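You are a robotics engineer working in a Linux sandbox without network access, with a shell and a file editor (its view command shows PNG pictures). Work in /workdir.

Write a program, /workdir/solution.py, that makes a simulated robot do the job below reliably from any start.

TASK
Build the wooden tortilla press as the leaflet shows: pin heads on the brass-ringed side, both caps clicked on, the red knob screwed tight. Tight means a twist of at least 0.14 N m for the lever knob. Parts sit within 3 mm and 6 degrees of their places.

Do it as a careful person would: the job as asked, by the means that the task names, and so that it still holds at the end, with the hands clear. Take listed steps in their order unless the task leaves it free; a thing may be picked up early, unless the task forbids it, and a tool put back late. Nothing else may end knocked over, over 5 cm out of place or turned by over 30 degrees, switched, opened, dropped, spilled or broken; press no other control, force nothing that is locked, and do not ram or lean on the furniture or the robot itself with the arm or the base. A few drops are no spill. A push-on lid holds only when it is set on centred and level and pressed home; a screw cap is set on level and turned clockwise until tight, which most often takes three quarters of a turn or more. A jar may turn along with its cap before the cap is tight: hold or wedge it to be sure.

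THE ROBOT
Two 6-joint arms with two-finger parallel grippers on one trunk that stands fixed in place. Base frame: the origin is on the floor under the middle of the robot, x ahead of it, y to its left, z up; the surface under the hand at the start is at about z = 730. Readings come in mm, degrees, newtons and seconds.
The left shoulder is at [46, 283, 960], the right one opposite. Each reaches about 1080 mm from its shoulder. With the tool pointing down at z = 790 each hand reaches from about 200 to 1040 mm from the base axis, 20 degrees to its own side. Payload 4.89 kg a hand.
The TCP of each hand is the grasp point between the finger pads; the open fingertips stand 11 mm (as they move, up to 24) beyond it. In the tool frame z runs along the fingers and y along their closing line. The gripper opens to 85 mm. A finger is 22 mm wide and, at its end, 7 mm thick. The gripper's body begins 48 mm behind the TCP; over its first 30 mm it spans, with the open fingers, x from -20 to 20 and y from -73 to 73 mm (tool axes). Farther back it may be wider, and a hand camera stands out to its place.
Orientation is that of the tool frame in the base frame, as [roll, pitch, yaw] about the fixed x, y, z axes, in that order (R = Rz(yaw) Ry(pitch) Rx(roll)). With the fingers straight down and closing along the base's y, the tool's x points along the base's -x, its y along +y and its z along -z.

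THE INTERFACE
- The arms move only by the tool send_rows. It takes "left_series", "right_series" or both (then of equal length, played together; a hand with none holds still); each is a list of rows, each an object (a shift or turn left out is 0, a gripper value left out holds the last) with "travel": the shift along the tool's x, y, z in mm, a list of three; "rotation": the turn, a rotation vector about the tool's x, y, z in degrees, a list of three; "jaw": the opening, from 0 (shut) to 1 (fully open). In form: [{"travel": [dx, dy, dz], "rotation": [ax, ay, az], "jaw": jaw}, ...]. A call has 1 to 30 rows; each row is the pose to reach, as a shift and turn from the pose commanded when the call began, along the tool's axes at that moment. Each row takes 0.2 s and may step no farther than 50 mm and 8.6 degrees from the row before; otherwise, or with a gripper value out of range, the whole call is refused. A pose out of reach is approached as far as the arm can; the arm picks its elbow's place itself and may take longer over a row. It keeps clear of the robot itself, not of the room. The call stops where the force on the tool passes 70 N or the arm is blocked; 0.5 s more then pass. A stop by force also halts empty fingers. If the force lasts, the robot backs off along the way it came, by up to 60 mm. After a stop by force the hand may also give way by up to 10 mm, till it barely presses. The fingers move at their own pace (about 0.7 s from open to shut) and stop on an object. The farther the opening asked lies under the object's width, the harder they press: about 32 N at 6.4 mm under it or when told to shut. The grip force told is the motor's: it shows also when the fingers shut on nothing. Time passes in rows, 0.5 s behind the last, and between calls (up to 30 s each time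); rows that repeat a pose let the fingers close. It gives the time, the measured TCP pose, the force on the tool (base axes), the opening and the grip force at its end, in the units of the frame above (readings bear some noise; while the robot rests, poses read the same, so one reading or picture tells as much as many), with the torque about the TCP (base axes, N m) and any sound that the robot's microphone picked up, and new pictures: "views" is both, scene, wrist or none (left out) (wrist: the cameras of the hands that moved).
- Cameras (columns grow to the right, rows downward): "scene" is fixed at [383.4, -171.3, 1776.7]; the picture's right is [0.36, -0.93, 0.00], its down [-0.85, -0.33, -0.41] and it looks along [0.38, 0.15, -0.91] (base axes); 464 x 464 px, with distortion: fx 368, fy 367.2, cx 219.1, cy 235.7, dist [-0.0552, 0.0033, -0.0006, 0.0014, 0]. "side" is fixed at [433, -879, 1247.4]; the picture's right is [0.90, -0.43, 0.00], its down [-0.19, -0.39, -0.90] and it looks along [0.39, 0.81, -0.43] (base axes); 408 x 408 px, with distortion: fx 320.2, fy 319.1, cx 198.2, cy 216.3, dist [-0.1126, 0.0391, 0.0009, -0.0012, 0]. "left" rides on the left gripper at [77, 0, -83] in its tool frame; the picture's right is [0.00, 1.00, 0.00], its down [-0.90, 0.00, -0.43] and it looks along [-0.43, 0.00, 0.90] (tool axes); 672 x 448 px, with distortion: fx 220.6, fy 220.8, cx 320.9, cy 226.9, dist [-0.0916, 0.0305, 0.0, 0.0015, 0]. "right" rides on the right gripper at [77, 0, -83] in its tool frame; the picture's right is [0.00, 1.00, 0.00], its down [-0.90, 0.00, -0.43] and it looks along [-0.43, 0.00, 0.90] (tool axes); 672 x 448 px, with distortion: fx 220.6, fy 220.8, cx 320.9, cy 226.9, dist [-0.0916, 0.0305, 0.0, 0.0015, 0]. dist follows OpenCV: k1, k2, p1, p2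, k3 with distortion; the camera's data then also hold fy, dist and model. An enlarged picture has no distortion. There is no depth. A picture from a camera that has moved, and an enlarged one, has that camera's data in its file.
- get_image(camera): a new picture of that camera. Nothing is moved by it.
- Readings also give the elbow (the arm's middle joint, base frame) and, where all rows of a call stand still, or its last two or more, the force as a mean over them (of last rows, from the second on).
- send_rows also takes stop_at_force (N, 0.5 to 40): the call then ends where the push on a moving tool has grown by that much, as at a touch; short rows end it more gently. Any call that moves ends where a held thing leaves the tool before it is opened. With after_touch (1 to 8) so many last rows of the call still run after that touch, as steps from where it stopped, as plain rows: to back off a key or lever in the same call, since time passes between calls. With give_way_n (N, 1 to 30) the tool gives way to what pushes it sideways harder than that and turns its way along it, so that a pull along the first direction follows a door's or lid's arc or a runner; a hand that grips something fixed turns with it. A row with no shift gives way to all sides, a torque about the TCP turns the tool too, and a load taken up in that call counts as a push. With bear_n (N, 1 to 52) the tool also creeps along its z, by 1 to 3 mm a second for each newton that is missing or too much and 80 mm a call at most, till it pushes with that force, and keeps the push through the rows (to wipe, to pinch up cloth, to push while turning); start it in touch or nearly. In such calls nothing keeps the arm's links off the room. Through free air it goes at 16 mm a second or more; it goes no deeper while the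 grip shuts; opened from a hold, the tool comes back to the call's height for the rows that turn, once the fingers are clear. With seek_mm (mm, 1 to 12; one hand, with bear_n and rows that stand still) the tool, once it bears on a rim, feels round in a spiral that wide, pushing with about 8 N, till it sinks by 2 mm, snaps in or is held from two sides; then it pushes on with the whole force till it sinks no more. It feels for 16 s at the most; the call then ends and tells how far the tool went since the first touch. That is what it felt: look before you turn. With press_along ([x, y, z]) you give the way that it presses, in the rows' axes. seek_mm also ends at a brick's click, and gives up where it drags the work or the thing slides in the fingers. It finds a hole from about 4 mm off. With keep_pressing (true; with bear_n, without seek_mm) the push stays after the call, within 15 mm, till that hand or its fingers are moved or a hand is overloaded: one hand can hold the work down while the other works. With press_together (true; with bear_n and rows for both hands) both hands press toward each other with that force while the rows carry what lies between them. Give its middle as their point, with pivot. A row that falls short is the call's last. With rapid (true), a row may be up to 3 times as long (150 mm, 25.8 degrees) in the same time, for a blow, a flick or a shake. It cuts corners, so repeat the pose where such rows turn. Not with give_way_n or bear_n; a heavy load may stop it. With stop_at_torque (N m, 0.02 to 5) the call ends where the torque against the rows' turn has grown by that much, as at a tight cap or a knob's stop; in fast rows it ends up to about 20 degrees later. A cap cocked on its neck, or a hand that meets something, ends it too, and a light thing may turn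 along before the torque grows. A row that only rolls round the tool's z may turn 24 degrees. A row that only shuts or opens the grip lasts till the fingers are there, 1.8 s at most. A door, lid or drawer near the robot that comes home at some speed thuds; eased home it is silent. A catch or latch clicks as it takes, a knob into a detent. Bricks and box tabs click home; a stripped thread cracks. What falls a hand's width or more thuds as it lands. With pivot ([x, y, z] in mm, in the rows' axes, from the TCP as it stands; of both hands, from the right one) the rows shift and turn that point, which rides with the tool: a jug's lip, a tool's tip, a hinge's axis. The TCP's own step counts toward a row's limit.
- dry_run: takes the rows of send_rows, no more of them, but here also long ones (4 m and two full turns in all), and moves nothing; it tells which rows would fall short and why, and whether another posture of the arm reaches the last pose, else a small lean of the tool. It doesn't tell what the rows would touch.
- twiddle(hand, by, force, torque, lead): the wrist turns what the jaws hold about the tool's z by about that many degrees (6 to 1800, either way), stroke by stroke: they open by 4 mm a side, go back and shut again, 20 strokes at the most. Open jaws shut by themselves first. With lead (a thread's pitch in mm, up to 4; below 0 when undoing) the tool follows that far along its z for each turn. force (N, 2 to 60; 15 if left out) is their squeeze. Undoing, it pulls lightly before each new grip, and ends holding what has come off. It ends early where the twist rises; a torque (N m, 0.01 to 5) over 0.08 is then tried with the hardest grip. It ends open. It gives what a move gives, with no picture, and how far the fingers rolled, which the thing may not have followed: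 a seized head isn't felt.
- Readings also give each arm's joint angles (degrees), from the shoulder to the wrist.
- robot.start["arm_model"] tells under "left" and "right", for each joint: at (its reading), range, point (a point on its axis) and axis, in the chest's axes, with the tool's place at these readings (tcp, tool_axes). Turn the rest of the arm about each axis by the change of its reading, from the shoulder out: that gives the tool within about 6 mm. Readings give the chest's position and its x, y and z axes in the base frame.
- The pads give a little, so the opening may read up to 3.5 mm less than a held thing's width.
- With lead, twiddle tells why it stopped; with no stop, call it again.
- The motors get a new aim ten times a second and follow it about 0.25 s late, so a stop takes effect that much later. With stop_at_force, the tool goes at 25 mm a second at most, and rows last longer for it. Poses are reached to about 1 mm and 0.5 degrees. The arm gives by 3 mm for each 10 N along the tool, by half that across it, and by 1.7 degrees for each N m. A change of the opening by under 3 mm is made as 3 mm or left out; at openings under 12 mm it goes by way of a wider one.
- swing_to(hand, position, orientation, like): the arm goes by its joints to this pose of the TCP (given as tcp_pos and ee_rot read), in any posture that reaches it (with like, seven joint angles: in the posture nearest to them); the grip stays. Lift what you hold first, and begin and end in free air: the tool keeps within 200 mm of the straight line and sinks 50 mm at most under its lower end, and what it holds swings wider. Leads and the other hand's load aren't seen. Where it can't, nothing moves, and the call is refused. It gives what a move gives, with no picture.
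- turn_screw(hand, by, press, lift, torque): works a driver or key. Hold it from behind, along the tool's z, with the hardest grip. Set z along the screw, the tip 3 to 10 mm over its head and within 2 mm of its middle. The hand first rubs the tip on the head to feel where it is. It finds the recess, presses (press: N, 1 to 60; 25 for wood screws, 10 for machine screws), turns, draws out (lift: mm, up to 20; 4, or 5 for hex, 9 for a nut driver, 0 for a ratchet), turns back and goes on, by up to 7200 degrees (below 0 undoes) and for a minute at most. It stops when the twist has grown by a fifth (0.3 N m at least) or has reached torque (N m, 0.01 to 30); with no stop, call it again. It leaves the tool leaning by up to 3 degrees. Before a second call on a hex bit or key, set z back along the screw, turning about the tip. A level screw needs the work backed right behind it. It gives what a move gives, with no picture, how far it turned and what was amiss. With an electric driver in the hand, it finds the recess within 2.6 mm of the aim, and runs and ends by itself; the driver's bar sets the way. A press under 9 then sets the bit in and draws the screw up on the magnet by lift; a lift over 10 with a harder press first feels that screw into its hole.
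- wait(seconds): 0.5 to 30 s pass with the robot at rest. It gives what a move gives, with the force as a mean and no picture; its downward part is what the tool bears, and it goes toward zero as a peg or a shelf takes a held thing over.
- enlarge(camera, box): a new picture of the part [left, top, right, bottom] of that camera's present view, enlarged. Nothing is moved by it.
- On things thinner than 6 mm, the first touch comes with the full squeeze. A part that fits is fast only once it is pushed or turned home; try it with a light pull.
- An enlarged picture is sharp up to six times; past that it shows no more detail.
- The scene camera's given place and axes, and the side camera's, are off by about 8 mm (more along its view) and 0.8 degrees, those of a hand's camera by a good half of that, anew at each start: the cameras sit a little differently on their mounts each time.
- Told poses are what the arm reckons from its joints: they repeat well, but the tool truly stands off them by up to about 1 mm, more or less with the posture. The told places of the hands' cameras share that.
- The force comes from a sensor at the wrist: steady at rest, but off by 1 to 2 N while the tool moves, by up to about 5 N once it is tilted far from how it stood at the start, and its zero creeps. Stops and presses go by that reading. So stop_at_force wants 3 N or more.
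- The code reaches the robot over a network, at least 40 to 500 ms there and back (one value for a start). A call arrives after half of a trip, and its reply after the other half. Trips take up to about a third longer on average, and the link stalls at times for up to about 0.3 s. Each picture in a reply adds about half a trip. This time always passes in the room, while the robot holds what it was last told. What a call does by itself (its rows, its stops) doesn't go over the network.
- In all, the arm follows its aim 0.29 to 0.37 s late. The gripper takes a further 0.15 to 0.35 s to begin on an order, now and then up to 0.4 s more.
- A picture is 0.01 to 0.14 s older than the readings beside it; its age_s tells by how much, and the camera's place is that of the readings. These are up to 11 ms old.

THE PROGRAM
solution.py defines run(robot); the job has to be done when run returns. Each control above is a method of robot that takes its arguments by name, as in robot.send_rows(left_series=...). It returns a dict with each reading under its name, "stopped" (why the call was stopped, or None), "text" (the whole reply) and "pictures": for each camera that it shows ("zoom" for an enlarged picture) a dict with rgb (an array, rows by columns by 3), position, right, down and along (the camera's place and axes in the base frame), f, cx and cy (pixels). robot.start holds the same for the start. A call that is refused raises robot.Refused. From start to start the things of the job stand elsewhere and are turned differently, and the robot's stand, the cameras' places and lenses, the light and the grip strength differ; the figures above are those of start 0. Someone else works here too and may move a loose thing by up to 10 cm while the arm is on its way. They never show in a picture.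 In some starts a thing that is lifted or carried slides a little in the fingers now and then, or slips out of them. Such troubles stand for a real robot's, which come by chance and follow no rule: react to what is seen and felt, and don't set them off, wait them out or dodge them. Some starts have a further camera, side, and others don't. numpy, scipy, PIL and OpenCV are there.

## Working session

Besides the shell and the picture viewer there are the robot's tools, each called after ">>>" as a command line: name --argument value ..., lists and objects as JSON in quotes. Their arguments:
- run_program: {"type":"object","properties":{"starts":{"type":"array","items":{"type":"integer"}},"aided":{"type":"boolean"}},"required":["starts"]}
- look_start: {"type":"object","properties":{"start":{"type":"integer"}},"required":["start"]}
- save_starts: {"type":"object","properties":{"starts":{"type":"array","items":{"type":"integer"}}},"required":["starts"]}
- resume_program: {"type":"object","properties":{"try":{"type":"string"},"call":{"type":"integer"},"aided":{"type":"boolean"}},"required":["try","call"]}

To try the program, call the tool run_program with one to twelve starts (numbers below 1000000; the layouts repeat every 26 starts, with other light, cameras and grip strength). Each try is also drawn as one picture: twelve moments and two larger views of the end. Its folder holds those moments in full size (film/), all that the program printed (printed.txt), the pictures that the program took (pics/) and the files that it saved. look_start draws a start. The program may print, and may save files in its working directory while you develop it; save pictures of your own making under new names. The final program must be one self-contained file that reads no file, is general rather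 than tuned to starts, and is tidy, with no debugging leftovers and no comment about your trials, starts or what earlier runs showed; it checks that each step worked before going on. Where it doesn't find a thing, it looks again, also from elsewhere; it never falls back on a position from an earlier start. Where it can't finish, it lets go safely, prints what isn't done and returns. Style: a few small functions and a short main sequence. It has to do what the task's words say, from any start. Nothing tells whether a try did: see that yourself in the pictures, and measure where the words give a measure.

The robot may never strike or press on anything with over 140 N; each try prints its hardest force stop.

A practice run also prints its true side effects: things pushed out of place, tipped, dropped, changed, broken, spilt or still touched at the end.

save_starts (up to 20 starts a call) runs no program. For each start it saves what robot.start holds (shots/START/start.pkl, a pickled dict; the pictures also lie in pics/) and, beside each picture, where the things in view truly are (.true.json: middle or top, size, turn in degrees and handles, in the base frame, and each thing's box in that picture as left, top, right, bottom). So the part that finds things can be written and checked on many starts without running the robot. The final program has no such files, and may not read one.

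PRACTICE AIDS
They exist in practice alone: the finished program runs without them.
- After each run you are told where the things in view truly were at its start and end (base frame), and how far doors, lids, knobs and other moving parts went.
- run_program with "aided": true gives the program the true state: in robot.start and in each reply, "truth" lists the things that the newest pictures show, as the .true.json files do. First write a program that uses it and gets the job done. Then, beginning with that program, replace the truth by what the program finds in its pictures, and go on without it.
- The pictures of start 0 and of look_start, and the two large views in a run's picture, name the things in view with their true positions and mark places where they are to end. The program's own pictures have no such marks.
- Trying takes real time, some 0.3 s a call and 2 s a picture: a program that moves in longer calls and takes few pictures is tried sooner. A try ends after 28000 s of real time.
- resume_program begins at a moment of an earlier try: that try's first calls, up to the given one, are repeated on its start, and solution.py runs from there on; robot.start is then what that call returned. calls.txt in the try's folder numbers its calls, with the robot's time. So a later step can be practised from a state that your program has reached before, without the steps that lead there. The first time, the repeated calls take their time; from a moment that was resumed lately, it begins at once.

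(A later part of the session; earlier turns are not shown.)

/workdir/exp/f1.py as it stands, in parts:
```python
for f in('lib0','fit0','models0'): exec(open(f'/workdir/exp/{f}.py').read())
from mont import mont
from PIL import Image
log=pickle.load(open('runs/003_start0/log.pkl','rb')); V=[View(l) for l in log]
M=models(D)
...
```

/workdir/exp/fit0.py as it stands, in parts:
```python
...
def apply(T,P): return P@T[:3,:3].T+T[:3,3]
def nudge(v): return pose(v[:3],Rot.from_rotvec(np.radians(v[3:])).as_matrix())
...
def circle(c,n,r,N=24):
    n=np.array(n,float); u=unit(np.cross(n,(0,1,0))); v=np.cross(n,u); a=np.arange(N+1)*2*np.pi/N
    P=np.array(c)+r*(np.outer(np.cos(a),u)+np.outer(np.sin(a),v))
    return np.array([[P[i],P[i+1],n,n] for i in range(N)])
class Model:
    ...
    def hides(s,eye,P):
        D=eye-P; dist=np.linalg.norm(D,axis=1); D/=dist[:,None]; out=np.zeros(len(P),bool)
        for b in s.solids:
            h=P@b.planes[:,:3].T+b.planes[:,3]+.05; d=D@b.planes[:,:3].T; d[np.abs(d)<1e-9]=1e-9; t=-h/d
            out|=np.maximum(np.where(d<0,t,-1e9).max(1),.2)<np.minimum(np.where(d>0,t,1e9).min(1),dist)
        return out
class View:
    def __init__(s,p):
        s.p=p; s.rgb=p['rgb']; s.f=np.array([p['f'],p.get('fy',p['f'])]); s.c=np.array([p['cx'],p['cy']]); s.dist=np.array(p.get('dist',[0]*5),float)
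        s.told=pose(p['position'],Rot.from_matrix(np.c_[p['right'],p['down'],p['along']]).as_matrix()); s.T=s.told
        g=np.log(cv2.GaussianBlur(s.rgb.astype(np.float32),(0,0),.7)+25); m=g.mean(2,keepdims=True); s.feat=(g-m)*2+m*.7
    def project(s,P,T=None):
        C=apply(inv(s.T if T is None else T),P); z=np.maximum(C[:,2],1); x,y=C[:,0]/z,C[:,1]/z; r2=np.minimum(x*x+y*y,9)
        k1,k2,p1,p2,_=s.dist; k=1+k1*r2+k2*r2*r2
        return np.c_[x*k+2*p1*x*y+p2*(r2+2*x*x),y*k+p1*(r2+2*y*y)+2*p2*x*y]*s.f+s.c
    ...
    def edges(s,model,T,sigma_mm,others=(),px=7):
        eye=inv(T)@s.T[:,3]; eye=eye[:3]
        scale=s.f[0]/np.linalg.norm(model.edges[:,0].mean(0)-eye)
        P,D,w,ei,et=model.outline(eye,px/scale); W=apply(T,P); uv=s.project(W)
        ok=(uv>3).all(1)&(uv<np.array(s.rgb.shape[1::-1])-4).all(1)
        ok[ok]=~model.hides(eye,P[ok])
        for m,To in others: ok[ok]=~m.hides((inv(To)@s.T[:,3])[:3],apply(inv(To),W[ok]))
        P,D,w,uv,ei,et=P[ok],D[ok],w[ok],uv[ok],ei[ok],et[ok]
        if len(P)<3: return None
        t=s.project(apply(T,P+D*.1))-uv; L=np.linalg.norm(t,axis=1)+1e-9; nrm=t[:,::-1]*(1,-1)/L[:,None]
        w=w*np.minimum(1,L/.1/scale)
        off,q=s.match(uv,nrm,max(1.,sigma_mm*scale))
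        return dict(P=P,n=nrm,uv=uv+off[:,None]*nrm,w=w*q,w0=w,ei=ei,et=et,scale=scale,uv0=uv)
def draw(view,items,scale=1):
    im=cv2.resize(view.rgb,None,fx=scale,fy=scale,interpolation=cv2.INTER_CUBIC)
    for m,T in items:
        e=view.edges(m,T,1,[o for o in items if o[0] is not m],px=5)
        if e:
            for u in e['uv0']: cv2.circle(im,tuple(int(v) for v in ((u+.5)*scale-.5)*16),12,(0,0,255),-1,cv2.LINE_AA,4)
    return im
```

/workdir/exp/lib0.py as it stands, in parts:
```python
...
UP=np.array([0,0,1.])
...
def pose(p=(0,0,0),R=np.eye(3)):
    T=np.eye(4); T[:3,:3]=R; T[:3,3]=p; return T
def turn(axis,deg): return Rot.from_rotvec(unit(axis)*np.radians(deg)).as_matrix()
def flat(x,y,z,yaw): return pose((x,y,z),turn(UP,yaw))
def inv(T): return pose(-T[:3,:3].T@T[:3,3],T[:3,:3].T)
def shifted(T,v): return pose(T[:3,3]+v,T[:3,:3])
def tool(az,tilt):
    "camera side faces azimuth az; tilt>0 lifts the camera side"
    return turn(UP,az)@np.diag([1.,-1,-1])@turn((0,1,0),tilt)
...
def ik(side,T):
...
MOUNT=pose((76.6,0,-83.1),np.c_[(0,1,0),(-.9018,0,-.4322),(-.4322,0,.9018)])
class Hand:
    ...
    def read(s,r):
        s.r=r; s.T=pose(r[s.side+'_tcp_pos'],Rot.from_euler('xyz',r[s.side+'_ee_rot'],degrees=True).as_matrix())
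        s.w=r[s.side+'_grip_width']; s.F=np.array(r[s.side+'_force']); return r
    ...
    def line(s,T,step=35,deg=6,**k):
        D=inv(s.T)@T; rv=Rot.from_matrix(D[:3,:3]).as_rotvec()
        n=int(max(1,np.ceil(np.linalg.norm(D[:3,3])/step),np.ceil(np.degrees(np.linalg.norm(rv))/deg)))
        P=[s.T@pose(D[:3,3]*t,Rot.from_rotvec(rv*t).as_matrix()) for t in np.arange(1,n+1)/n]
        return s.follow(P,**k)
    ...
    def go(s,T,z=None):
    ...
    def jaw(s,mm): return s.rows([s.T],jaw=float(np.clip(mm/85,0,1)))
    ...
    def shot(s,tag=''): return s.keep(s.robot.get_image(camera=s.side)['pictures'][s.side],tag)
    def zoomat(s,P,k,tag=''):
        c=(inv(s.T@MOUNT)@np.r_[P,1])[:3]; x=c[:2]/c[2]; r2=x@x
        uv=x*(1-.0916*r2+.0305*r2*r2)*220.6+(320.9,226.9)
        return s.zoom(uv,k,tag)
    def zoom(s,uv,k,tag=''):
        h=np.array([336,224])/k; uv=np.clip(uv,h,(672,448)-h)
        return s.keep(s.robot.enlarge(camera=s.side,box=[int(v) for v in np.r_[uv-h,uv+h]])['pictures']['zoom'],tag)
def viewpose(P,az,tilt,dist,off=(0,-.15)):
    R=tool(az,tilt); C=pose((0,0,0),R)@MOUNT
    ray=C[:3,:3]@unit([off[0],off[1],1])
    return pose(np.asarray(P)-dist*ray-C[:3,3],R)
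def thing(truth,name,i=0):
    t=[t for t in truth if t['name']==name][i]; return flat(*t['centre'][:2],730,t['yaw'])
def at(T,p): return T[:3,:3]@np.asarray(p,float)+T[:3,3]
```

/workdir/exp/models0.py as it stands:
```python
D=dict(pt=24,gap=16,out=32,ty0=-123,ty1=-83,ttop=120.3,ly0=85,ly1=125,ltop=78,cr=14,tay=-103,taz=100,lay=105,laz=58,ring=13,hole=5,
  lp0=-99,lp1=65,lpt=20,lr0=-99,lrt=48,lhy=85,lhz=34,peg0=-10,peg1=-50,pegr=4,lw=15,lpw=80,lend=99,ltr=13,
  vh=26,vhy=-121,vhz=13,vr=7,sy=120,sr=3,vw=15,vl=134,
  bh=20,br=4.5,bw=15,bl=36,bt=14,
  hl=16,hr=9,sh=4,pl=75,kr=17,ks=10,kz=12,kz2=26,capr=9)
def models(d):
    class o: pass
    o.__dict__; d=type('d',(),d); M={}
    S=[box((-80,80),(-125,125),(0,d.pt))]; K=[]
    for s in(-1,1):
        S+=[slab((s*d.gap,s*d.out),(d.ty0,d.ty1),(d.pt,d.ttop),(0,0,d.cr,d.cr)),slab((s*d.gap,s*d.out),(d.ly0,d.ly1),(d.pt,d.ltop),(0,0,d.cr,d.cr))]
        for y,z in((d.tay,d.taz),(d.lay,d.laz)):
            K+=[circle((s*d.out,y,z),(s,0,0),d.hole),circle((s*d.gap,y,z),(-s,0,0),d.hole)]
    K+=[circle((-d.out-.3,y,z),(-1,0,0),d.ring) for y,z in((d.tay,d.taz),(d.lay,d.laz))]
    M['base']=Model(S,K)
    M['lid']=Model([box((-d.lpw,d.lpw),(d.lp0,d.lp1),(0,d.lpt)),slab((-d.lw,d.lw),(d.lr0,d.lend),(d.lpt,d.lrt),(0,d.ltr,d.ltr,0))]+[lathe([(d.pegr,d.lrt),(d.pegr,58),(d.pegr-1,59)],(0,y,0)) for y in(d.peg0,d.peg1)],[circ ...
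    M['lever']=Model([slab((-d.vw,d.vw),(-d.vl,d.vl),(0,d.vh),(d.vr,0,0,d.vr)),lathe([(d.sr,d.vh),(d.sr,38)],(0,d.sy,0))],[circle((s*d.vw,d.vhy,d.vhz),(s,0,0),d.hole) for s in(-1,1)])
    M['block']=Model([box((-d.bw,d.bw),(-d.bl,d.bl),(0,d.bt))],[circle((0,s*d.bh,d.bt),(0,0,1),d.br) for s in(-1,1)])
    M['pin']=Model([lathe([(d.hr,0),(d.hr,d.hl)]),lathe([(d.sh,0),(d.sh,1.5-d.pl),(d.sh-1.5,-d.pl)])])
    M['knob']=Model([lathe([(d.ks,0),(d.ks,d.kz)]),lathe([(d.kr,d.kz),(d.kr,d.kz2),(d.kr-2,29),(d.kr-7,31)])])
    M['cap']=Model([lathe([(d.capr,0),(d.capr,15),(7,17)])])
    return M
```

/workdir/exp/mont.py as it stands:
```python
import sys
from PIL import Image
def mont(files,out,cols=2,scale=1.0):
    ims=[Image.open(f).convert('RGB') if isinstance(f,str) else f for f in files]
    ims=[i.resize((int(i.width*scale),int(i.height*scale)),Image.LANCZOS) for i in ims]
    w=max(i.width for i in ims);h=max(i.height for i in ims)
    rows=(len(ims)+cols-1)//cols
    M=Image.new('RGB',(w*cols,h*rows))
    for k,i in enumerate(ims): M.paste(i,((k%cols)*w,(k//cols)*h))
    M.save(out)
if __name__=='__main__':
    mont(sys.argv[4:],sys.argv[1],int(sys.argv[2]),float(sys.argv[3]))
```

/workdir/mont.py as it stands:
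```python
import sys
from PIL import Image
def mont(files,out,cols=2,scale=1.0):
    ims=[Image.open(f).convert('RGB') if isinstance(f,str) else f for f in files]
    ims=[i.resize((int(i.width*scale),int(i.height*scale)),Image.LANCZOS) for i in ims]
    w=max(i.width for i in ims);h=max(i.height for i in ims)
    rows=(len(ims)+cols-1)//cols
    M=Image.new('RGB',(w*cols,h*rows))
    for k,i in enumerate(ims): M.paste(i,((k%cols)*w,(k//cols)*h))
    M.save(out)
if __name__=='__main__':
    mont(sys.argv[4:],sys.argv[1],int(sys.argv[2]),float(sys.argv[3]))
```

View /workdir/v/a.png

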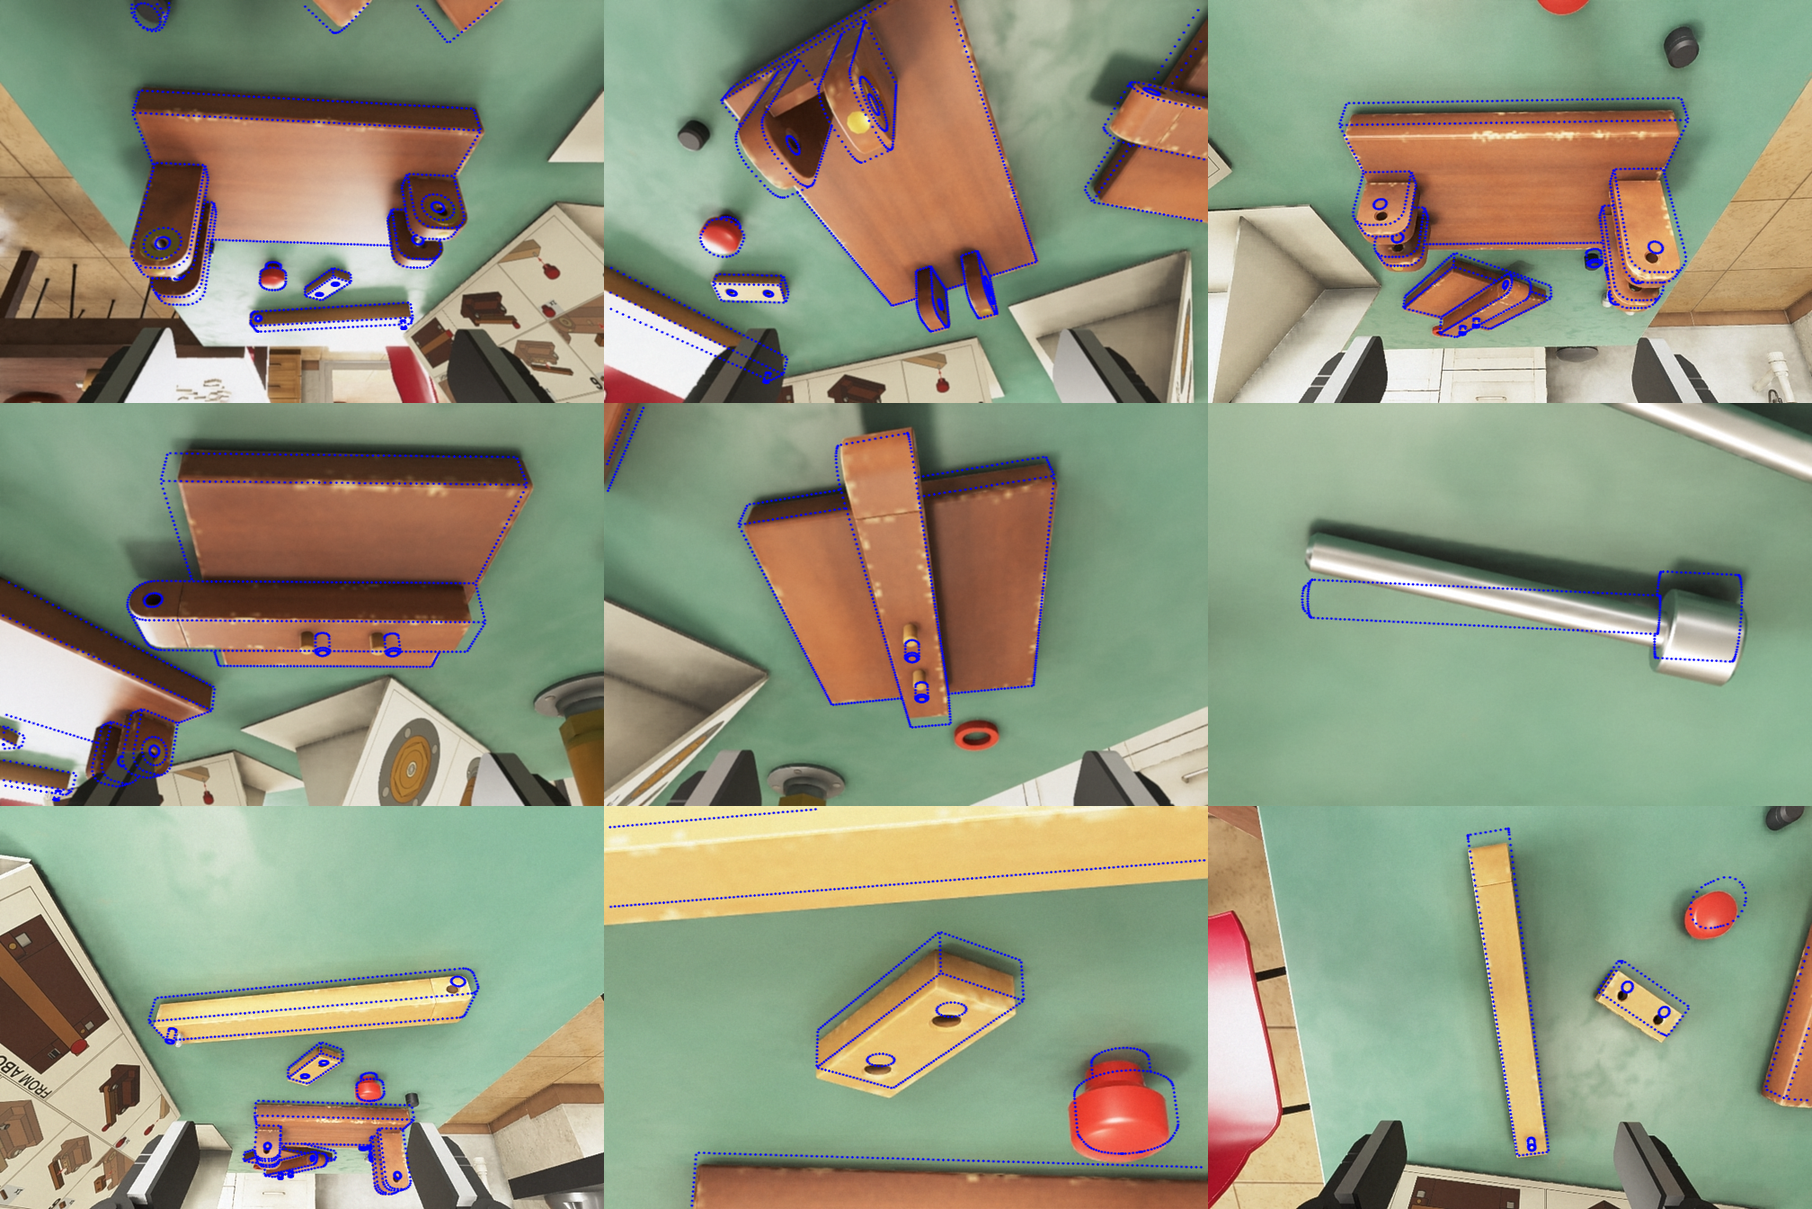

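```bash
cd /workdir; cat > exp/f2.py <<'EOF'
for f in('lib0','fit0','models0'): exec(open(f'/workdir/exp/{f}.py').read())
from mont import mont
from PIL import Image
from scipy.spatial import cKDTree
log=pickle.load(open('runs/003_start0/log.pkl','rb')); V=[View(l) for l in log if l['f']>300]
D.update(lp1=58,lp0=-99,lr0=-92,peg0=-3,peg1=-43,ly0=82,ly1=122,lay=102)
LIE=pose((0,0,7),turn((1,0,0),86))@pose((0,0,0),turn((1,0,0),180))@pose((0,0,29.5))
LIE=pose((0,0,7),turn((1,0,0),-86))@pose((0,0,29.5))
P=dict(base=[831,-42,-94],lid=[900,192,139],block=[863,-262,148],lever=[873,-376,-82],knob=[789,-217,0],cap=[743,105,0],pin=[709,185,20])
P={k:np.array(v,float) for k,v in P.items()}
PT=lambda k,v:flat(v[0],v[1],730,v[2])@(LIE if k=='pin' else np.eye(4))
st={}; 
for v in V: v.st=st.setdefault((v.p['side'],tuple(v.p['position'].round(0))),len(st))
mount=dict(left=np.zeros(6),right=np.array([0,5.,0,0,0,0])*0); dev=np.zeros((len(st),6))
names=list(D); D0=dict(D)
idx={}; n=0
for k,l in [('left',6),('right',6)]+[(i,6) for i in range(len(st))]+[(k,3) for k in P]+[('D',len(names))]: idx[k]=np.arange(n,n+l); n+=l
cam=lambda v,dm=0,dd=0:v.told@inv(MOUNT)@nudge(dev[v.st]+dd)@MOUNT@nudge(mount[v.p['side']]+dm)
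for it,sig in enumerate([6,5,4,4,3,3,2,2,1.5,1.5,1,1,.7,.7,.5,.5]):
    M=models(D); dE={}
    if it>=2:
      for j,nm in enumerate(names):
        M2=models({**D,nm:D[nm]+.01})
        for k in M:
            e,e2=M[k].edges[:,:2],M2[k].edges[:,:2]; e2=np.vstack([e2,e2[:,::-1]])
            dist,i=cKDTree(e2.reshape(-1,6)).query(e.reshape(-1,6))
            if dist.max()>1e-7: dE[k,j]=(e2[i]-e)/.01*(dist<.05)[:,None,None]
    H=np.zeros((n,n)); g=np.zeros(n); ss=sw=0
    for v in V:
        v.T=cam(v)
        for k in P:
            T=PT(k,P[k]); e=v.edges(M[k],T,sig,[(M[o],PT(o,P[o])) for o in P if o!=k])
            if not e or e['scale']<1.: continue
            res=lambda T,C,Pm=e['P']:((v.project(apply(T,Pm),C)-e['uv'])*e['n']).sum(1)/e['scale']
            r=res(T,v.T); J=np.zeros((len(r),n)); I=np.eye(6)*.01
            for j in range(6):
                J[:,idx[v.p['side']][j]]=(res(T,cam(v,dm=I[j]))-r)/.01; J[:,idx[v.st][j]]=(res(T,cam(v,dd=I[j]))-r)/.01
            for j in range(3): J[:,idx[k][j]]=(res(PT(k,P[k]+I[j,:3]),v.T)-r)/.01
            for (kk,j),d in dE.items():
                if kk==k:
                    d=d[e['ei']]; J[:,idx['D'][j]]=(res(T,v.T,e['P']+.01*(d[:,0]*(1-e['et'][:,None])+d[:,1]*e['et'][:,None]))-r)/.01
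            w=e['w']/(1+(r/(sig*.6))**2)*min(e['scale'],4)**2/8
            H+=J.T@(J*w[:,None]); g+=J.T@(w*r); ss+=(w*r*r).sum(); sw+=w.sum()
    def prior(i,x,s): H[i,i]+=1/np.array(s)**2; g[i]+=x/np.array(s)**2
    for s in mount: prior(idx[s],mount[s],[4]*3+[.5]*3)
    for i in range(len(st)): prior(idx[i],dev[i],[.3]*3+[.03]*3)
    for k in P: prior(idx[k],0,[10]*3)
    prior(idx['D'],np.array([D[k]-D0[k] for k in names]),[1.5]*len(names))
    for k in('lend','vl'): prior(idx['D'][[names.index(k)]],D[k]-D0[k],[.01])
    x=-np.linalg.solve(H,g)
    for s in mount: mount[s]+=x[idx[s]]
    for i in range(len(st)): dev[i]+=x[idx[i]]
    for k in P: P[k]+=x[idx[k]]
    for j,k in enumerate(names): D[k]+=x[idx['D'][j]]
    print(sig,np.sqrt(ss/sw).round(3),mount,flush=True)
print(dev); print(P); print({k:round(float(v),1) for k,v in D.items()})
M=models(D); it=[(M[k],PT(k,P[k])) for k in P]
for v in V: v.T=cam(v)
W={id(v.p):v for v in V}
mont([Image.fromarray(draw(W[id(log[i])],it)) for i in (2,3,6,9,10,21,36,37,39)],'v/a.png',3,0.9)
pickle.dump((D,P,mount),open('exp/f2.pkl','wb'))
EOF
time python3 exp/f2.py
```

```text
6 2.759 {'left': array([-0.75,  1.74,  2.2 ,  0.26,  0.06, -0.25]), 'right': array([ 0.67,  0.12, -1.27,  0.5 , -0.  ,  0.09])}
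5 1.835 {'left': array([-1.09,  2.71,  2.81,  0.4 ,  0.14, -0.39]), 'right': array([ 0.9 , -0.28, -2.83,  0.66,  0.02, -0.01])}
4 1.322 {'left': array([-3.55,  1.53,  3.17,  0.16,  0.53, -0.37]), 'right': array([ 1.08, -2.28, -5.52,  0.42, -0.06, -0.22])}
4 0.99 {'left': array([-4.22,  0.97,  3.26,  0.02,  0.65, -0.36]), 'right': array([ 0.71, -2.42, -7.6 ,  0.38, -0.08, -0.28])}
3 0.645 {'left': array([-4.14,  0.9 ,  3.37, -0.01,  0.64, -0.38]), 'right': array([ 0.4 , -2.51, -8.29,  0.36, -0.05, -0.29])}
3 0.58 {'left': array([-3.88,  1.06,  3.42,  0.02,  0.6 , -0.41]), 'right': array([ 0.14, -2.64, -8.45,  0.33, -0.02, -0.29])}
2 0.41 {'left': array([-3.81,  1.06,  3.42,  0.02,  0.58, -0.42]), 'right': array([-0.05, -2.75, -8.45,  0.31,  0.02, -0.3 ])}
2 0.398 {'left': array([-3.81,  1.06,  3.41,  0.02,  0.58, -0.42]), 'right': array([-0.1 , -2.78, -8.45,  0.31,  0.03, -0.31])}
1.5 0.333 {'left': array([-3.92,  1.06,  3.47,  0.03,  0.6 , -0.41]), 'right': array([-0.08, -2.83, -8.38,  0.31,  0.04, -0.32])}
1.5 0.33 {'left': array([-3.99,  1.06,  3.49,  0.03,  0.61, -0.4 ]), 'right': array([-0.07, -2.85, -8.35,  0.31,  0.04, -0.32])}
1 0.257 {'left': array([-4.1 ,  1.17,  3.6 ,  0.06,  0.61, -0.39]), 'right': array([-0.03, -2.85, -8.25,  0.32,  0.04, -0.33])}
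1 0.254 {'left': array([-4.13,  1.22,  3.64,  0.07,  0.62, -0.38]), 'right': array([-0.  , -2.85, -8.22,  0.32,  0.04, -0.34])}
0.7 0.205 {'left': array([-4.2 ,  1.35,  3.72,  0.09,  0.62, -0.36]), 'right': array([ 0.08, -2.82, -8.13,  0.33,  0.04, -0.35])}
0.7 0.201 {'left': array([-4.24,  1.43,  3.77,  0.11,  0.62, -0.36]), 'right': array([ 0.11, -2.81, -8.08,  0.34,  0.04, -0.36])}
0.5 0.165 {'left': array([-4.29,  1.53,  3.86,  0.13,  0.63, -0.36]), 'right': array([ 0.13, -2.82, -8.  ,  0.34,  0.04, -0.37])}
0.5 0.163 {'left': array([-4.32,  1.6 ,  3.91,  0.15,  0.63, -0.36]), 'right': array([ 0.12, -2.83, -7.95,  0.35,  0.04, -0.37])}
[[ 0.25  0.13 -0.12 -0.01 -0.   -0.  ]
 [-0.25 -0.26  0.17  0.01  0.01  0.  ]
 [ 0.36 -0.11 -0.2   0.01 -0.    0.01]
 [-0.27 -0.03 -0.03  0.   -0.   -0.  ]
 [ 0.22 -0.17  0.05  0.    0.01 -0.  ]
 [-0.25  0.17  0.06 -0.01 -0.01 -0.01]
 [-0.05  0.32  0.1  -0.01 -0.   -0.  ]
 [-0.03 -0.08 -0.01  0.    0.    0.  ]
 [ 0.05  0.1  -0.2  -0.   -0.    0.  ]
 [ 0.13  0.18  0.15 -0.02 -0.01 -0.01]
 [ 0.08 -0.15 -0.34 -0.    0.01  0.02]
 [-0.18 -0.13  0.2   0.01 -0.01 -0.02]
 [-0.05  0.11 -0.02 -0.   -0.    0.  ]
 [ 0.01  0.13  0.06  0.01  0.01  0.02]
 [-0.09 -0.14 -0.01  0.   -0.   -0.02]
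 [ 0.07 -0.09  0.12  0.01  0.   -0.  ]]
{'base': array([832.1 , -41.96, -93.78]), 'lid': array([900.86, 191.46, 138.84]), 'block': array([ 863.77, -262.63,  148.2 ]), 'lever': array([ 873.33, -376.48,  -81.41]), 'knob': array([ 789.52, -217.64,    3.51]), 'cap': array([743.21, 105.54,  -7.59]), 'pin': array([707.74, 185.5 ,   7.03])}
{'pt': 25.6, 'gap': 16.2, 'out': 31.3, 'ty0': -125.0, 'ty1': -85.3, 'ttop': 119.9, 'ly0': 81.4, 'ly1': 124.9, 'ltop': 80.3, 'cr': 15.6, 'tay': -105.1, 'taz': 102.4, 'lay': 100.9, 'laz': 55.6, 'ring': 13.8, 'hole': 4.5, 'lp0': -98.4, 'lp1': 60.4, 'lpt': 20.6, 'lr0': -89.5, 'lrt': 47.5, 'lhy': 85.4, 'lhz': 35.3, 'peg0': -1.7, 'peg1': -42.0, 'pegr': 4.5, 'lw': 14.9, 'lpw': 79.4, 'lend': 99.0, 'ltr': 12.9, 'vh': 25.4, 'vhy': -120.3, 'vhz': 13.6, 'vr': 6.7, 'sy': 119.1, 'sr': 0.7, 'vw': 14.9, 'vl': 134.0, 'bh': 20.0, 'br': 4.4, 'bw': 15.1, 'bl': 36.1, 'bt': 12.9, 'hl': 15.1, 'hr': 5.8, 'sh': 0.7, 'pl': 75.0, 'kr': 16.9, 'ks': 10.4, 'kz': 12.3, 'kz2': 25.2, 'capr': 8.9}
real	0m28.821s
user	0m40.208s
sys	0m0.264s
```

View /workdir/v/a.png

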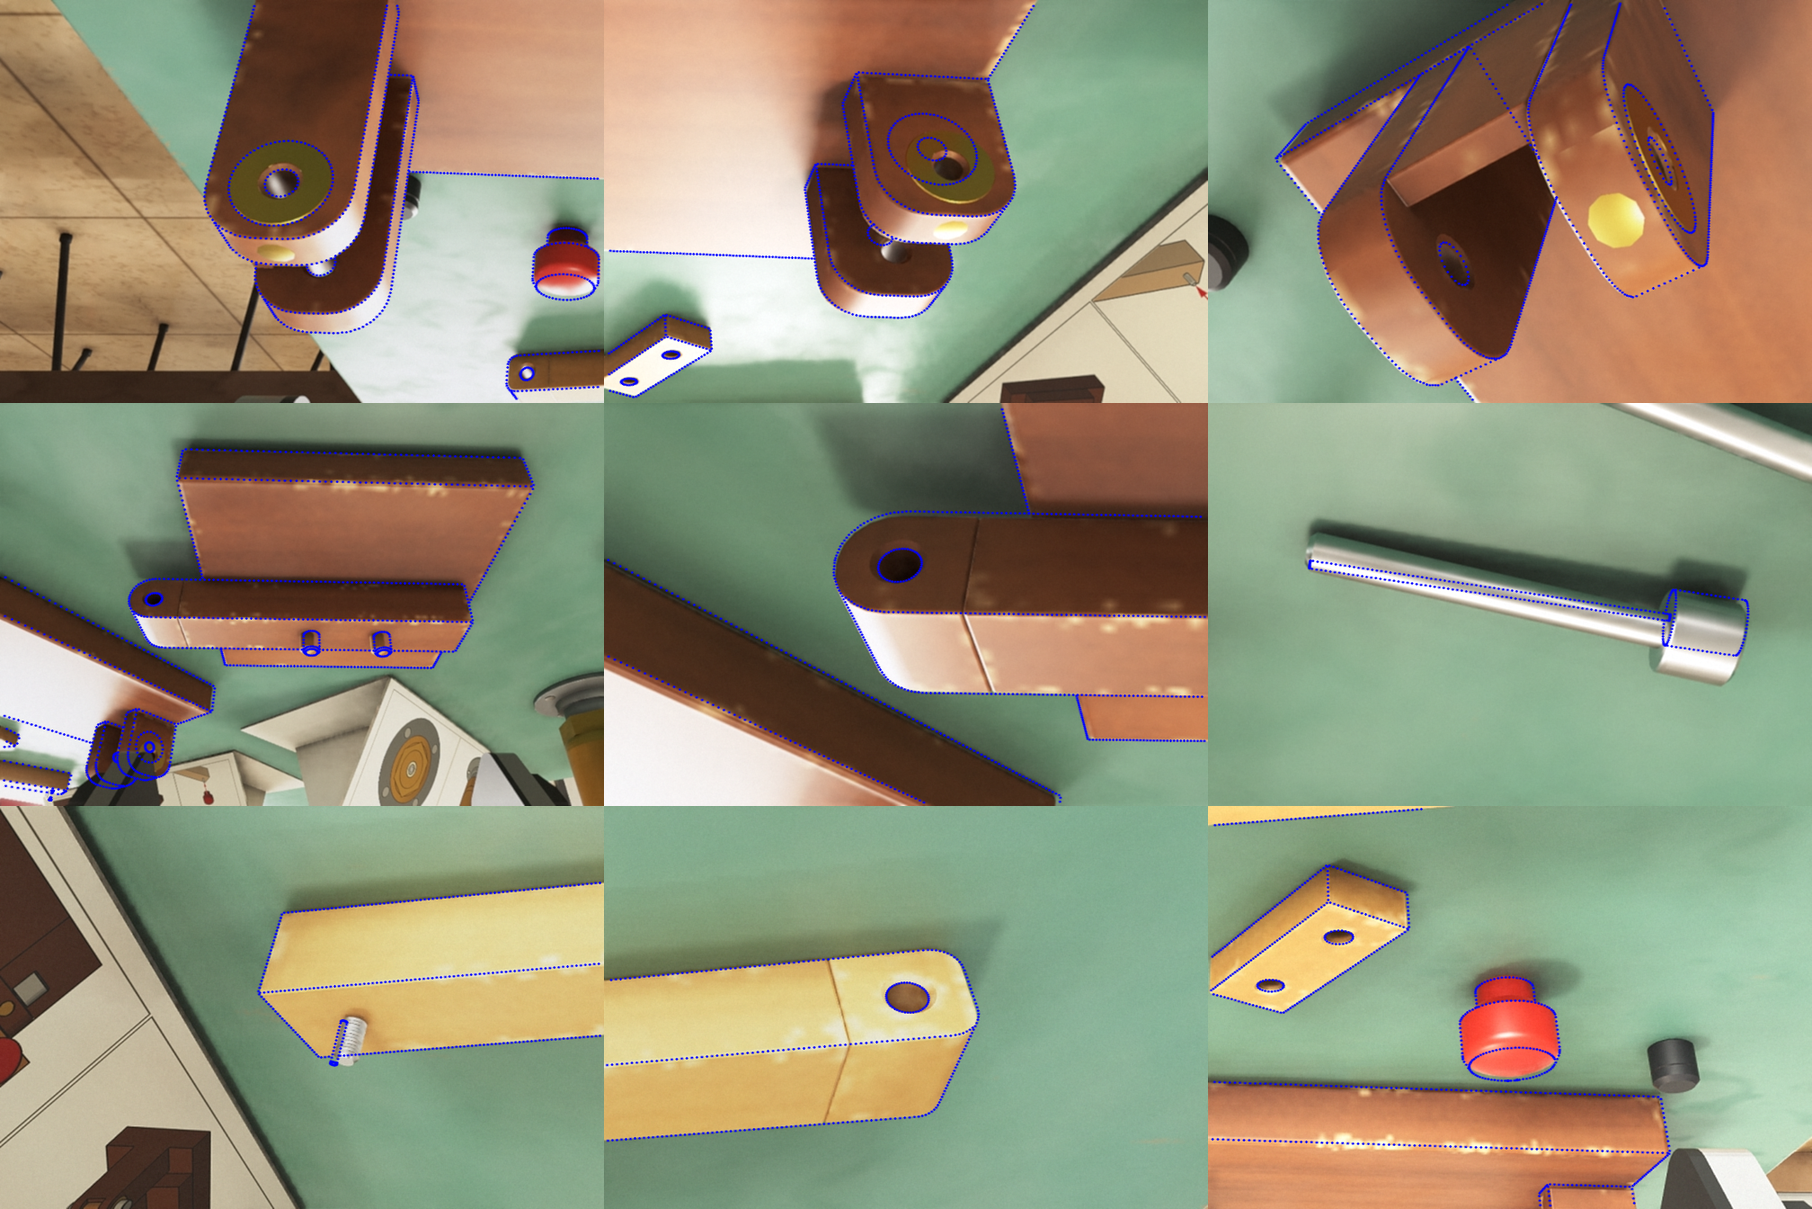

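```bash
cd /workdir; python3 - <<'EOF'
s=open('exp/models0.py').read()
s=s.replace("K+=[circle((s*d.out,y,z),(s,0,0),d.hole),circle((s*d.gap,y,z),(-s,0,0),d.hole)]","K+=[circle((s*(d.out-d.ch),y,z),(s,0,0),d.hole),circle((s*(d.gap+d.ch),y,z),(-s,0,0),d.hole)]")
s=s.replace("-d.out-.3","-d.rx").replace("circle((s*d.lw,d.lhy","circle((s*(d.lw-d.ch),d.lhy").replace("circle((s*d.vw,d.vhy","circle((s*(d.vw-d.ch),d.vhy").replace("(0,s*d.bh,d.bt)","(0,s*d.bh,d.bt-d.ch)")
s=s.replace("D=dict(","D=dict(ch=.5,rx=32,lcr=14,stz=38,pgz=59,").replace("(d.pt,d.ltop),(0,0,d.cr,d.cr)","(d.pt,d.ltop),(0,0,d.lcr,d.lcr)").replace("(d.sr,38)","(d.sr,d.stz)").replace("(d.pegr,58),(d.pegr-1,59)","(d.pegr,d.pgz-1),(d.pegr-1,d.pgz)")
open('exp/models0.py','w').write(s)
s=open('exp/fit0.py').read()
s=s.replace("ok[ok]=~model.hides(eye,P[ok])","Q=P+(model.edges[ei,2]*1.5)*(np.abs(model.edges[ei,2]-model.edges[ei,3]).sum(1)==0)[:,None]; ok[ok]=~model.hides(eye,Q[ok])")
open('exp/fit0.py','w').write(s)
s=open('exp/f2.py').read()
s=s.replace("D.update(lp1=58,lp0=-99,lr0=-92,peg0=-3,peg1=-43,ly0=82,ly1=122,lay=102)","D.update(pickle.load(open('exp/f2.pkl','rb'))[0]); D.update(lay=105,laz=62,sr=3,sh=4,hr=9,hl=16,sy=121,ring=14)")
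s=s.replace("names=list(D)","P,mount=pickle.load(open('exp/f2.pkl','rb'))[1:]; P['pin']=np.array([709,185,6.5]); names=list(D)").replace("[6,5,4,4,3,3,2,2,1.5,1.5,1,1,.7,.7,.5,.5]","[1,1,1,1,1,.7,.7,.7,.5,.5,.5,.4,.4,.4,.4,.4]").replace("open('exp/f2.pkl','wb')","open('exp/f3.pkl','wb')").replace("print(dev);","").replace("(2,3,6,9,10,21,36,37,39)","(3,7,29,21,36,24)")
open('exp/f3.py','w').write(s)
EOF
python3 exp/f3.py | tail -3
```

```text
  File "/workdir/exp/f3.py", line 56
    print(P); print({k:round(float(v),1) for k,v in D.items()})
                                                               ^
IndentationError: unindent does not match any outer indentation level
```

```bash
cd /workdir; sed -i 's/^ print(P)/print(P)/' exp/f3.py; python3 exp/f3.py | tail -3
```

```text
0.4 0.135 {'left': array([-3.73,  1.26,  3.78,  0.07,  0.5 , -0.33]), 'right': array([ 0.37, -2.83, -7.85,  0.35, -0.01, -0.33])}
{'base': array([832.06, -41.89, -93.85]), 'lid': array([900.99, 191.74, 138.73]), 'block': array([ 863.88, -262.57,  148.14]), 'lever': array([ 873.37, -376.42,  -81.48]), 'knob': array([ 789.69, -217.5 ,    1.95]), 'cap': array([743.23, 105.24,  -7.43]), 'pin': array([708.98, 184.94,   2.56])}
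{'ch': 0.5, 'rx': 32.3, 'lcr': 15.0, 'stz': 37.4, 'pgz': 58.8, 'pt': 25.5, 'gap': 16.1, 'out': 31.3, 'ty0': -125.0, 'ty1': -85.3, 'ttop': 120.1, 'ly0': 81.4, 'ly1': 124.7, 'ltop': 80.2, 'cr': 16.1, 'tay': -105.1, 'taz': 102.6, 'lay': 104.7, 'laz': 62.8, 'ring': 13.8, 'hole': 4.4, 'lp0': -98.2, 'lp1': 60.5, 'lpt': 20.5, 'lr0': -88.8, 'lrt': 47.5, 'lhy': 85.7, 'lhz': 35.1, 'peg0': -1.4, 'peg1': -41.7, 'pegr': 5.0, 'lw': 14.9, 'lpw': 79.4, 'lend': 99.0, 'ltr': 12.0, 'vh': 25.2, 'vhy': -120.5, 'vhz': 13.2, 'vr': 6.4, 'sy': 120.8, 'sr': 2.7, 'vw': 15.0, 'vl': 134.0, 'bh': 20.0, 'br': 4.4, 'bw': 15.1, 'bl': 36.1, 'bt': 12.9, 'hl': 15.2, 'hr': 8.7, 'sh': 3.0, 'pl': 75.5, 'kr': 16.9, 'ks': 10.5, 'kz': 12.2, 'kz2': 25.1, 'capr': 8.9}
```

```bash
cd /workdir; cat > exp/e2.py <<'EOF'
def run(robot):
    log=[]; L=Hand(robot,'left',log); R=Hand(robot,'right',log); tr=robot.start['truth']
    t0=time.time()
    def say(h,tag): print(tag,h.T[:3,3],h.w,h.F,h.r[h.side+'_gripper_force'],h.r['stopped'],'|',[l for l in h.r['text'].split('\n') if not l.startswith(('left','right','chest','time'))])
    L.go(pose((720,340,830),tool(180,10)),900)
    for w in (85,50,30,18,0):
        L.jaw(w); say(L,'jaw'); L.shot('own'); L.zoom((321,300),2,'own')
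    L.go(pose((720,340,770),tool(180,0)))
    for w in (0,18,30,50,85):
        L.jaw(w)
        L.line(pose((720,340,736),tool(180,0)),step=1,stop_at_force=4); say(L,'touch')
        L.line(pose((720,340,764),tool(180,0)))
    # show the left hand to the right camera
    for az in (180,90):
        L.go(pose((640,120,960),tool(az,0)),960)
        R.go(viewpose((640,120,1040),-110,-55,330),1000)
        for w in (85,18):
            L.jaw(w); R.shot('other'); log[-1].update(To=L.T.copy(),wo=L.w); R.zoomat((640,120,1010),2.5,'other'); log[-1].update(To=L.T.copy(),wo=L.w)
    L.go(pose((600,300,1000),tool(180,0)))
    # cap
    cap=at(thing(tr,'pin cap',1),(0,0,0))
    G=pose(cap,tool(-100,45)); G=G@pose((0,0,0)); G[:3,3]+=UP*27-G[:3,2]*0; 
    G[:2,3]-=G[:2,2]*8
    R.jaw(40); R.go(G,860); say(R,'at cap'); R.jaw(0); say(R,'gripped'); R.shot('cap')
    R.line(shifted(G,UP*120)); say(R,'lifted'); R.zoom((321,300),4,'cap')
    S=pose((680,-60,900),tool(90,-45)); 
    S=pose((680,-60,900),tool(-90,-45))
    R.go(S); R.shot('cap'); R.zoom((321,300),4,'cap')
    tip=at(S,(0,0,20))
    L.go(viewpose(tip,100,-45,240),1000); L.zoomat(tip,6,'capunder'); log[-1].update(To=R.T.copy(),wo=R.w)
    L.go(viewpose(tip,160,-30,240),1000); L.zoomat(tip,6,'capunder'); log[-1].update(To=R.T.copy(),wo=R.w)
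    R.go(shifted(G,UP*120)); R.line(G); R.jaw(40); R.line(shifted(G,UP*120))
    kn=at(thing(tr,'lever knob'),(0,0,36)); G=pose(kn,tool(180,0)); R.jaw(60); R.go(G,860); R.jaw(0); say(R,'knob'); R.line(shifted(G,UP*120)); R.zoom((321,290),4,'knob')
    S=pose((680,-60,930),tool(-120,-60)); R.go(S); tip=at(S,(0,0,30))
    L.go(viewpose(tip,100,-55,240),1000); L.zoomat(tip,6,'knobunder'); log[-1].update(To=R.T.copy(),wo=R.w)
    L.go(pose((600,300,1000),tool(180,0)))
    R.go(shifted(G,UP*120)); R.line(G); R.jaw(85); R.line(shifted(G,UP*150))
    # drag base
    B=thing(tr,'press base'); G=pose(at(B,(0,-105,112)),tool(176,0)); R.go(G,900); R.jaw(0); say(R,'base gripped')
    for i in range(4):
        R.line(shifted(R.T,(-20,15,0)),step=5); say(R,'drag')
    R.jaw(85); R.line(shifted(R.T,UP*100))
    pickle.dump(log,open('log.pkl','wb'))
    print('time',time.time()-t0)
EOF
cat exp/lib0.py exp/e2.py > solution.py; python3 - <<'EOF'
exec(open('/workdir/exp/lib0.py').read())
print(ik('right',viewpose((640,120,1040),-110,-55,330)),viewpose((640,120,1040),-110,-55,330)[:3,3])
print(ik('right',pose((713,-165,757),tool(-100,45))), ik('right',pose((680,-60,900),tool(-90,-45))), ik('right',pose((680,-60,930),tool(-120,-60))))
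for a,t in((100,-45),(160,-30),(100,-55)): T=viewpose((680,-45,886),a,t,240); print(ik('left',T),T[:3,3])
EOF
```

```text
[  3.82   0.02 110.83 140.83  41.47 -52.41] [ 570.92  -69.8  1156.64]
[ 22.21  59.62  61.02  92.58 126.75 -48.3 ] [  5.01  33.46  96.57 135.02  45.22 -82.93] [  4.88  34.87 111.95 191.55  44.73 -35.65]
[  6.37  23.06  99.9  138.7   47.28 -67.44] [662.79  52.63 993.8 ]
[ 29.16  20.35  97.41 147.45  94.57   7.95] [ 616.23  -21.79 1015.78]
[  2.14  25.23 106.22 148.16  36.79 -69.45] [659.8   69.58 974.95]
```

>>> run_program --starts '[0]' --aided true

```text
start 0: the program ran to its end; ended at 186 s after 109 calls; force stops 1, the hardest at 70 N; side effects: none; picture: runs/004_start0/film.png
truly, at the start (base frame, mm): press base middle [831.0, -42.0, 790.0], turned -94.0 degrees; press lid middle [900.0, 192.0, 759.0], turned 139.0 degrees; pressure block middle [863.0, -262.0, 737.0], turned 148.0 degrees; press lever middle [873.0, -376.0, 749.0], turned -82.0 degrees; hinge pin middle [662.0, 221.0, 737.0], turned 7.0 degrees; hinge pin middle [709.0, 185.0, 737.0], turned 14.0 degrees; lever knob middle [789.0, -217.0, 745.0], turned -44.0 degrees; pin cap middle [743.0, 105.0, 738.0], turned 86.0 degrees; pin cap middle [713.0, -165.0, 738.0], turned 142.0 degrees
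truly, at the end (base frame, mm): press base middle [752.0, 16.0, 790.0], turned -95.0 degrees; press lid middle [900.0, 192.0, 759.0], turned 139.0 degrees; pressure block middle [863.0, -262.0, 737.0], turned 148.0 degrees; press lever middle [873.0, -376.0, 749.0], turned -82.0 degrees; hinge pin middle [662.0, 221.0, 737.0], turned 7.0 degrees; hinge pin middle [709.0, 185.0, 737.0], turned 14.0 degrees; lever knob middle [789.0, -216.0, 745.0], turned -44.0 degrees; pin cap middle [743.0, 106.0, 738.0], turned 85.0 degrees; pin cap middle [713.0, -165.0, 738.0], turned 142.0 degrees
hand): the force on the tool changed by as much as was asked; the commanded pose now lies on the row's line, as far along as the tool got
touch [720.6 340.2 751.1] 49.9 [ 0.  -0.8  1. ] 0.3 stopped in row 15 (left hand): the force on the tool changed by as much as was asked; the commanded pose now lies on the row's line, as far along as the tool got | ["stopped in row 15 (left hand): the force on the tool changed by as much as was asked; the commanded pose now lies on the row's line, as far along as the tool got"]
STOP stopped in row 4 (left hand): the force on the tool changed by as much as was asked; the commanded pose now lies on the row's line, as far along as the tool got
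touch [720.2 340.1 741. ] 85.1 [ 0.2 -1.   1. ] 0.0 stopped in row 4 (left hand): the force on the tool changed by as much as was asked; the commanded pose now lies on the row's line, as far along as the tool got | ["stopped in row 4 (left hand): the force on the tool changed by as much as was asked; the commanded pose now lies on the row's line, as far along as the tool got"]
STOP stopped in row 3 (right hand): the force on the tool passed its limit at 70 N (the readings are from after the stop); the commanded pose is now the measured one
at cap [ 713.1 -159.4  828.9] 40.0 [-2.1 -0.5  1.7] 0.1 stopped in row 3 (right hand): the force on the tool passed its limit at 70 N (the readings are from after the stop); the commanded pose is now the measured one | ['stops so far: 1, the hardest at 70 N', 'stopped in row 3 (right hand): the force on the tool passed its limit at 70 N (the readings are from after the stop); the commanded pose is now the measured one']
gripped [ 713.5 -159.7  829.4] 0.0 [-1.1  1.1  1.2] 24.8 None | ['stops so far: 1, the hardest at 70 N']
lifted [ 714.3 -159.3  876.8] 0.0 [-1.1  1.  -0.7] 24.3 None | ['stops so far: 1, the hardest at 70 N']
knob [ 789.4 -216.9  766.1] 33.1 [ 0.2  0.6 -0.6] 31.3 None | ['stops so far: 1, the hardest at 70 N']
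base gripped [726.2 -34.9 842.5] 63.7 [-0.1 -0.8  0.1] 31.4 None | ['stops so far: 1, the hardest at 70 N']
drag [708.  -21.  842.6] 63.2 [ 3.6 -1.   0.3] 31.5 None | ['stops so far: 1, the hardest at 70 N']
drag [687.4  -6.2 842.5] 63.2 [ 2.6 -2.2  1.3] 31.2 None | ['stops so far: 1, the hardest at 70 N']
drag [667.1   8.9 842.3] 63.2 [ 4.1 -1.1  0.5] 31.6 None | ['stops so far: 1, the hardest at 70 N']
drag [646.9  23.9 842.2] 63.2 [ 3.3 -1.3  0.9] 31.2 None | ['stops so far: 1, the hardest at 70 N']
time 393.88526725769043
```

```bash
cd /workdir; grep -E '^(jaw|touch)' runs/004_start0/printed.txt | cut -c1-70; python3 - <<'EOF'
import pickle
from mont import mont
from PIL import Image
log=pickle.load(open('runs/004_start0/log.pkl','rb'))
print([(i,l['tag'],round(l['f'])) for i,l in enumerate(log)])
mont([Image.fromarray(log[i]['rgb']) for i in (1,5,6,7,11,13,15,17,16,24,25)],'v/a.png',3,0.9)
EOF
```

```text
jaw [719.8 339.6 830.1] 85.1 [ 0.  -1.5  0.5] 0.1 None | []
jaw [719.8 339.6 830.1] 50.4 [-0.2 -1.4  0.4] 0.1 None | []
jaw [719.8 339.6 830.1] 30.4 [-0.2 -1.4  0.4] 0.1 None | []
jaw [719.8 339.6 830.1] 18.4 [-0.5 -1.   0.5] 0.0 None | []
jaw [719.8 339.6 830.1] 0.0 [-0.2 -1.   0.4] 23.5 None | []
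touch [720.2 339.8 754. ] 0.0 [ 0.9 -0.9  1. ] 22.9 stopped in row 19 
touch [719.9 340.5 754.4] 17.9 [ 0.4 -0.4  0.6] 0.0 stopped in row 12 
touch [719.9 339.9 753.7] 29.9 [-0.3 -0.1  1. ] 0.0 stopped in row 13 
touch [720.6 340.2 751.1] 49.9 [ 0.  -0.8  1. ] 0.3 stopped in row 15 
touch [720.2 340.1 741. ] 85.1 [ 0.2 -1.   1. ] 0.0 stopped in row 4 (
[(0, 'own', 221), (1, 'own', 411), (2, 'own', 221), (3, 'own', 411), (4, 'own', 221), (5, 'own', 411), (6, 'own', 221), (7, 'own', 411), (8, 'own', 221), (9, 'own', 411), (10, 'other', 221), (11, 'other', 520), (12, 'other', 221), (13, 'other', 520), (14, 'other', 221), (15, 'other', 520), (16, 'other', 221), (17, 'other', 520), (18, 'cap', 221), (19, 'cap', 841), (20, 'cap', 221), (21, 'cap', 841), (22, 'capunder', 1300), (23, 'capunder', 1300), (24, 'knob', 848), (25, 'knobunder', 1300)]
```

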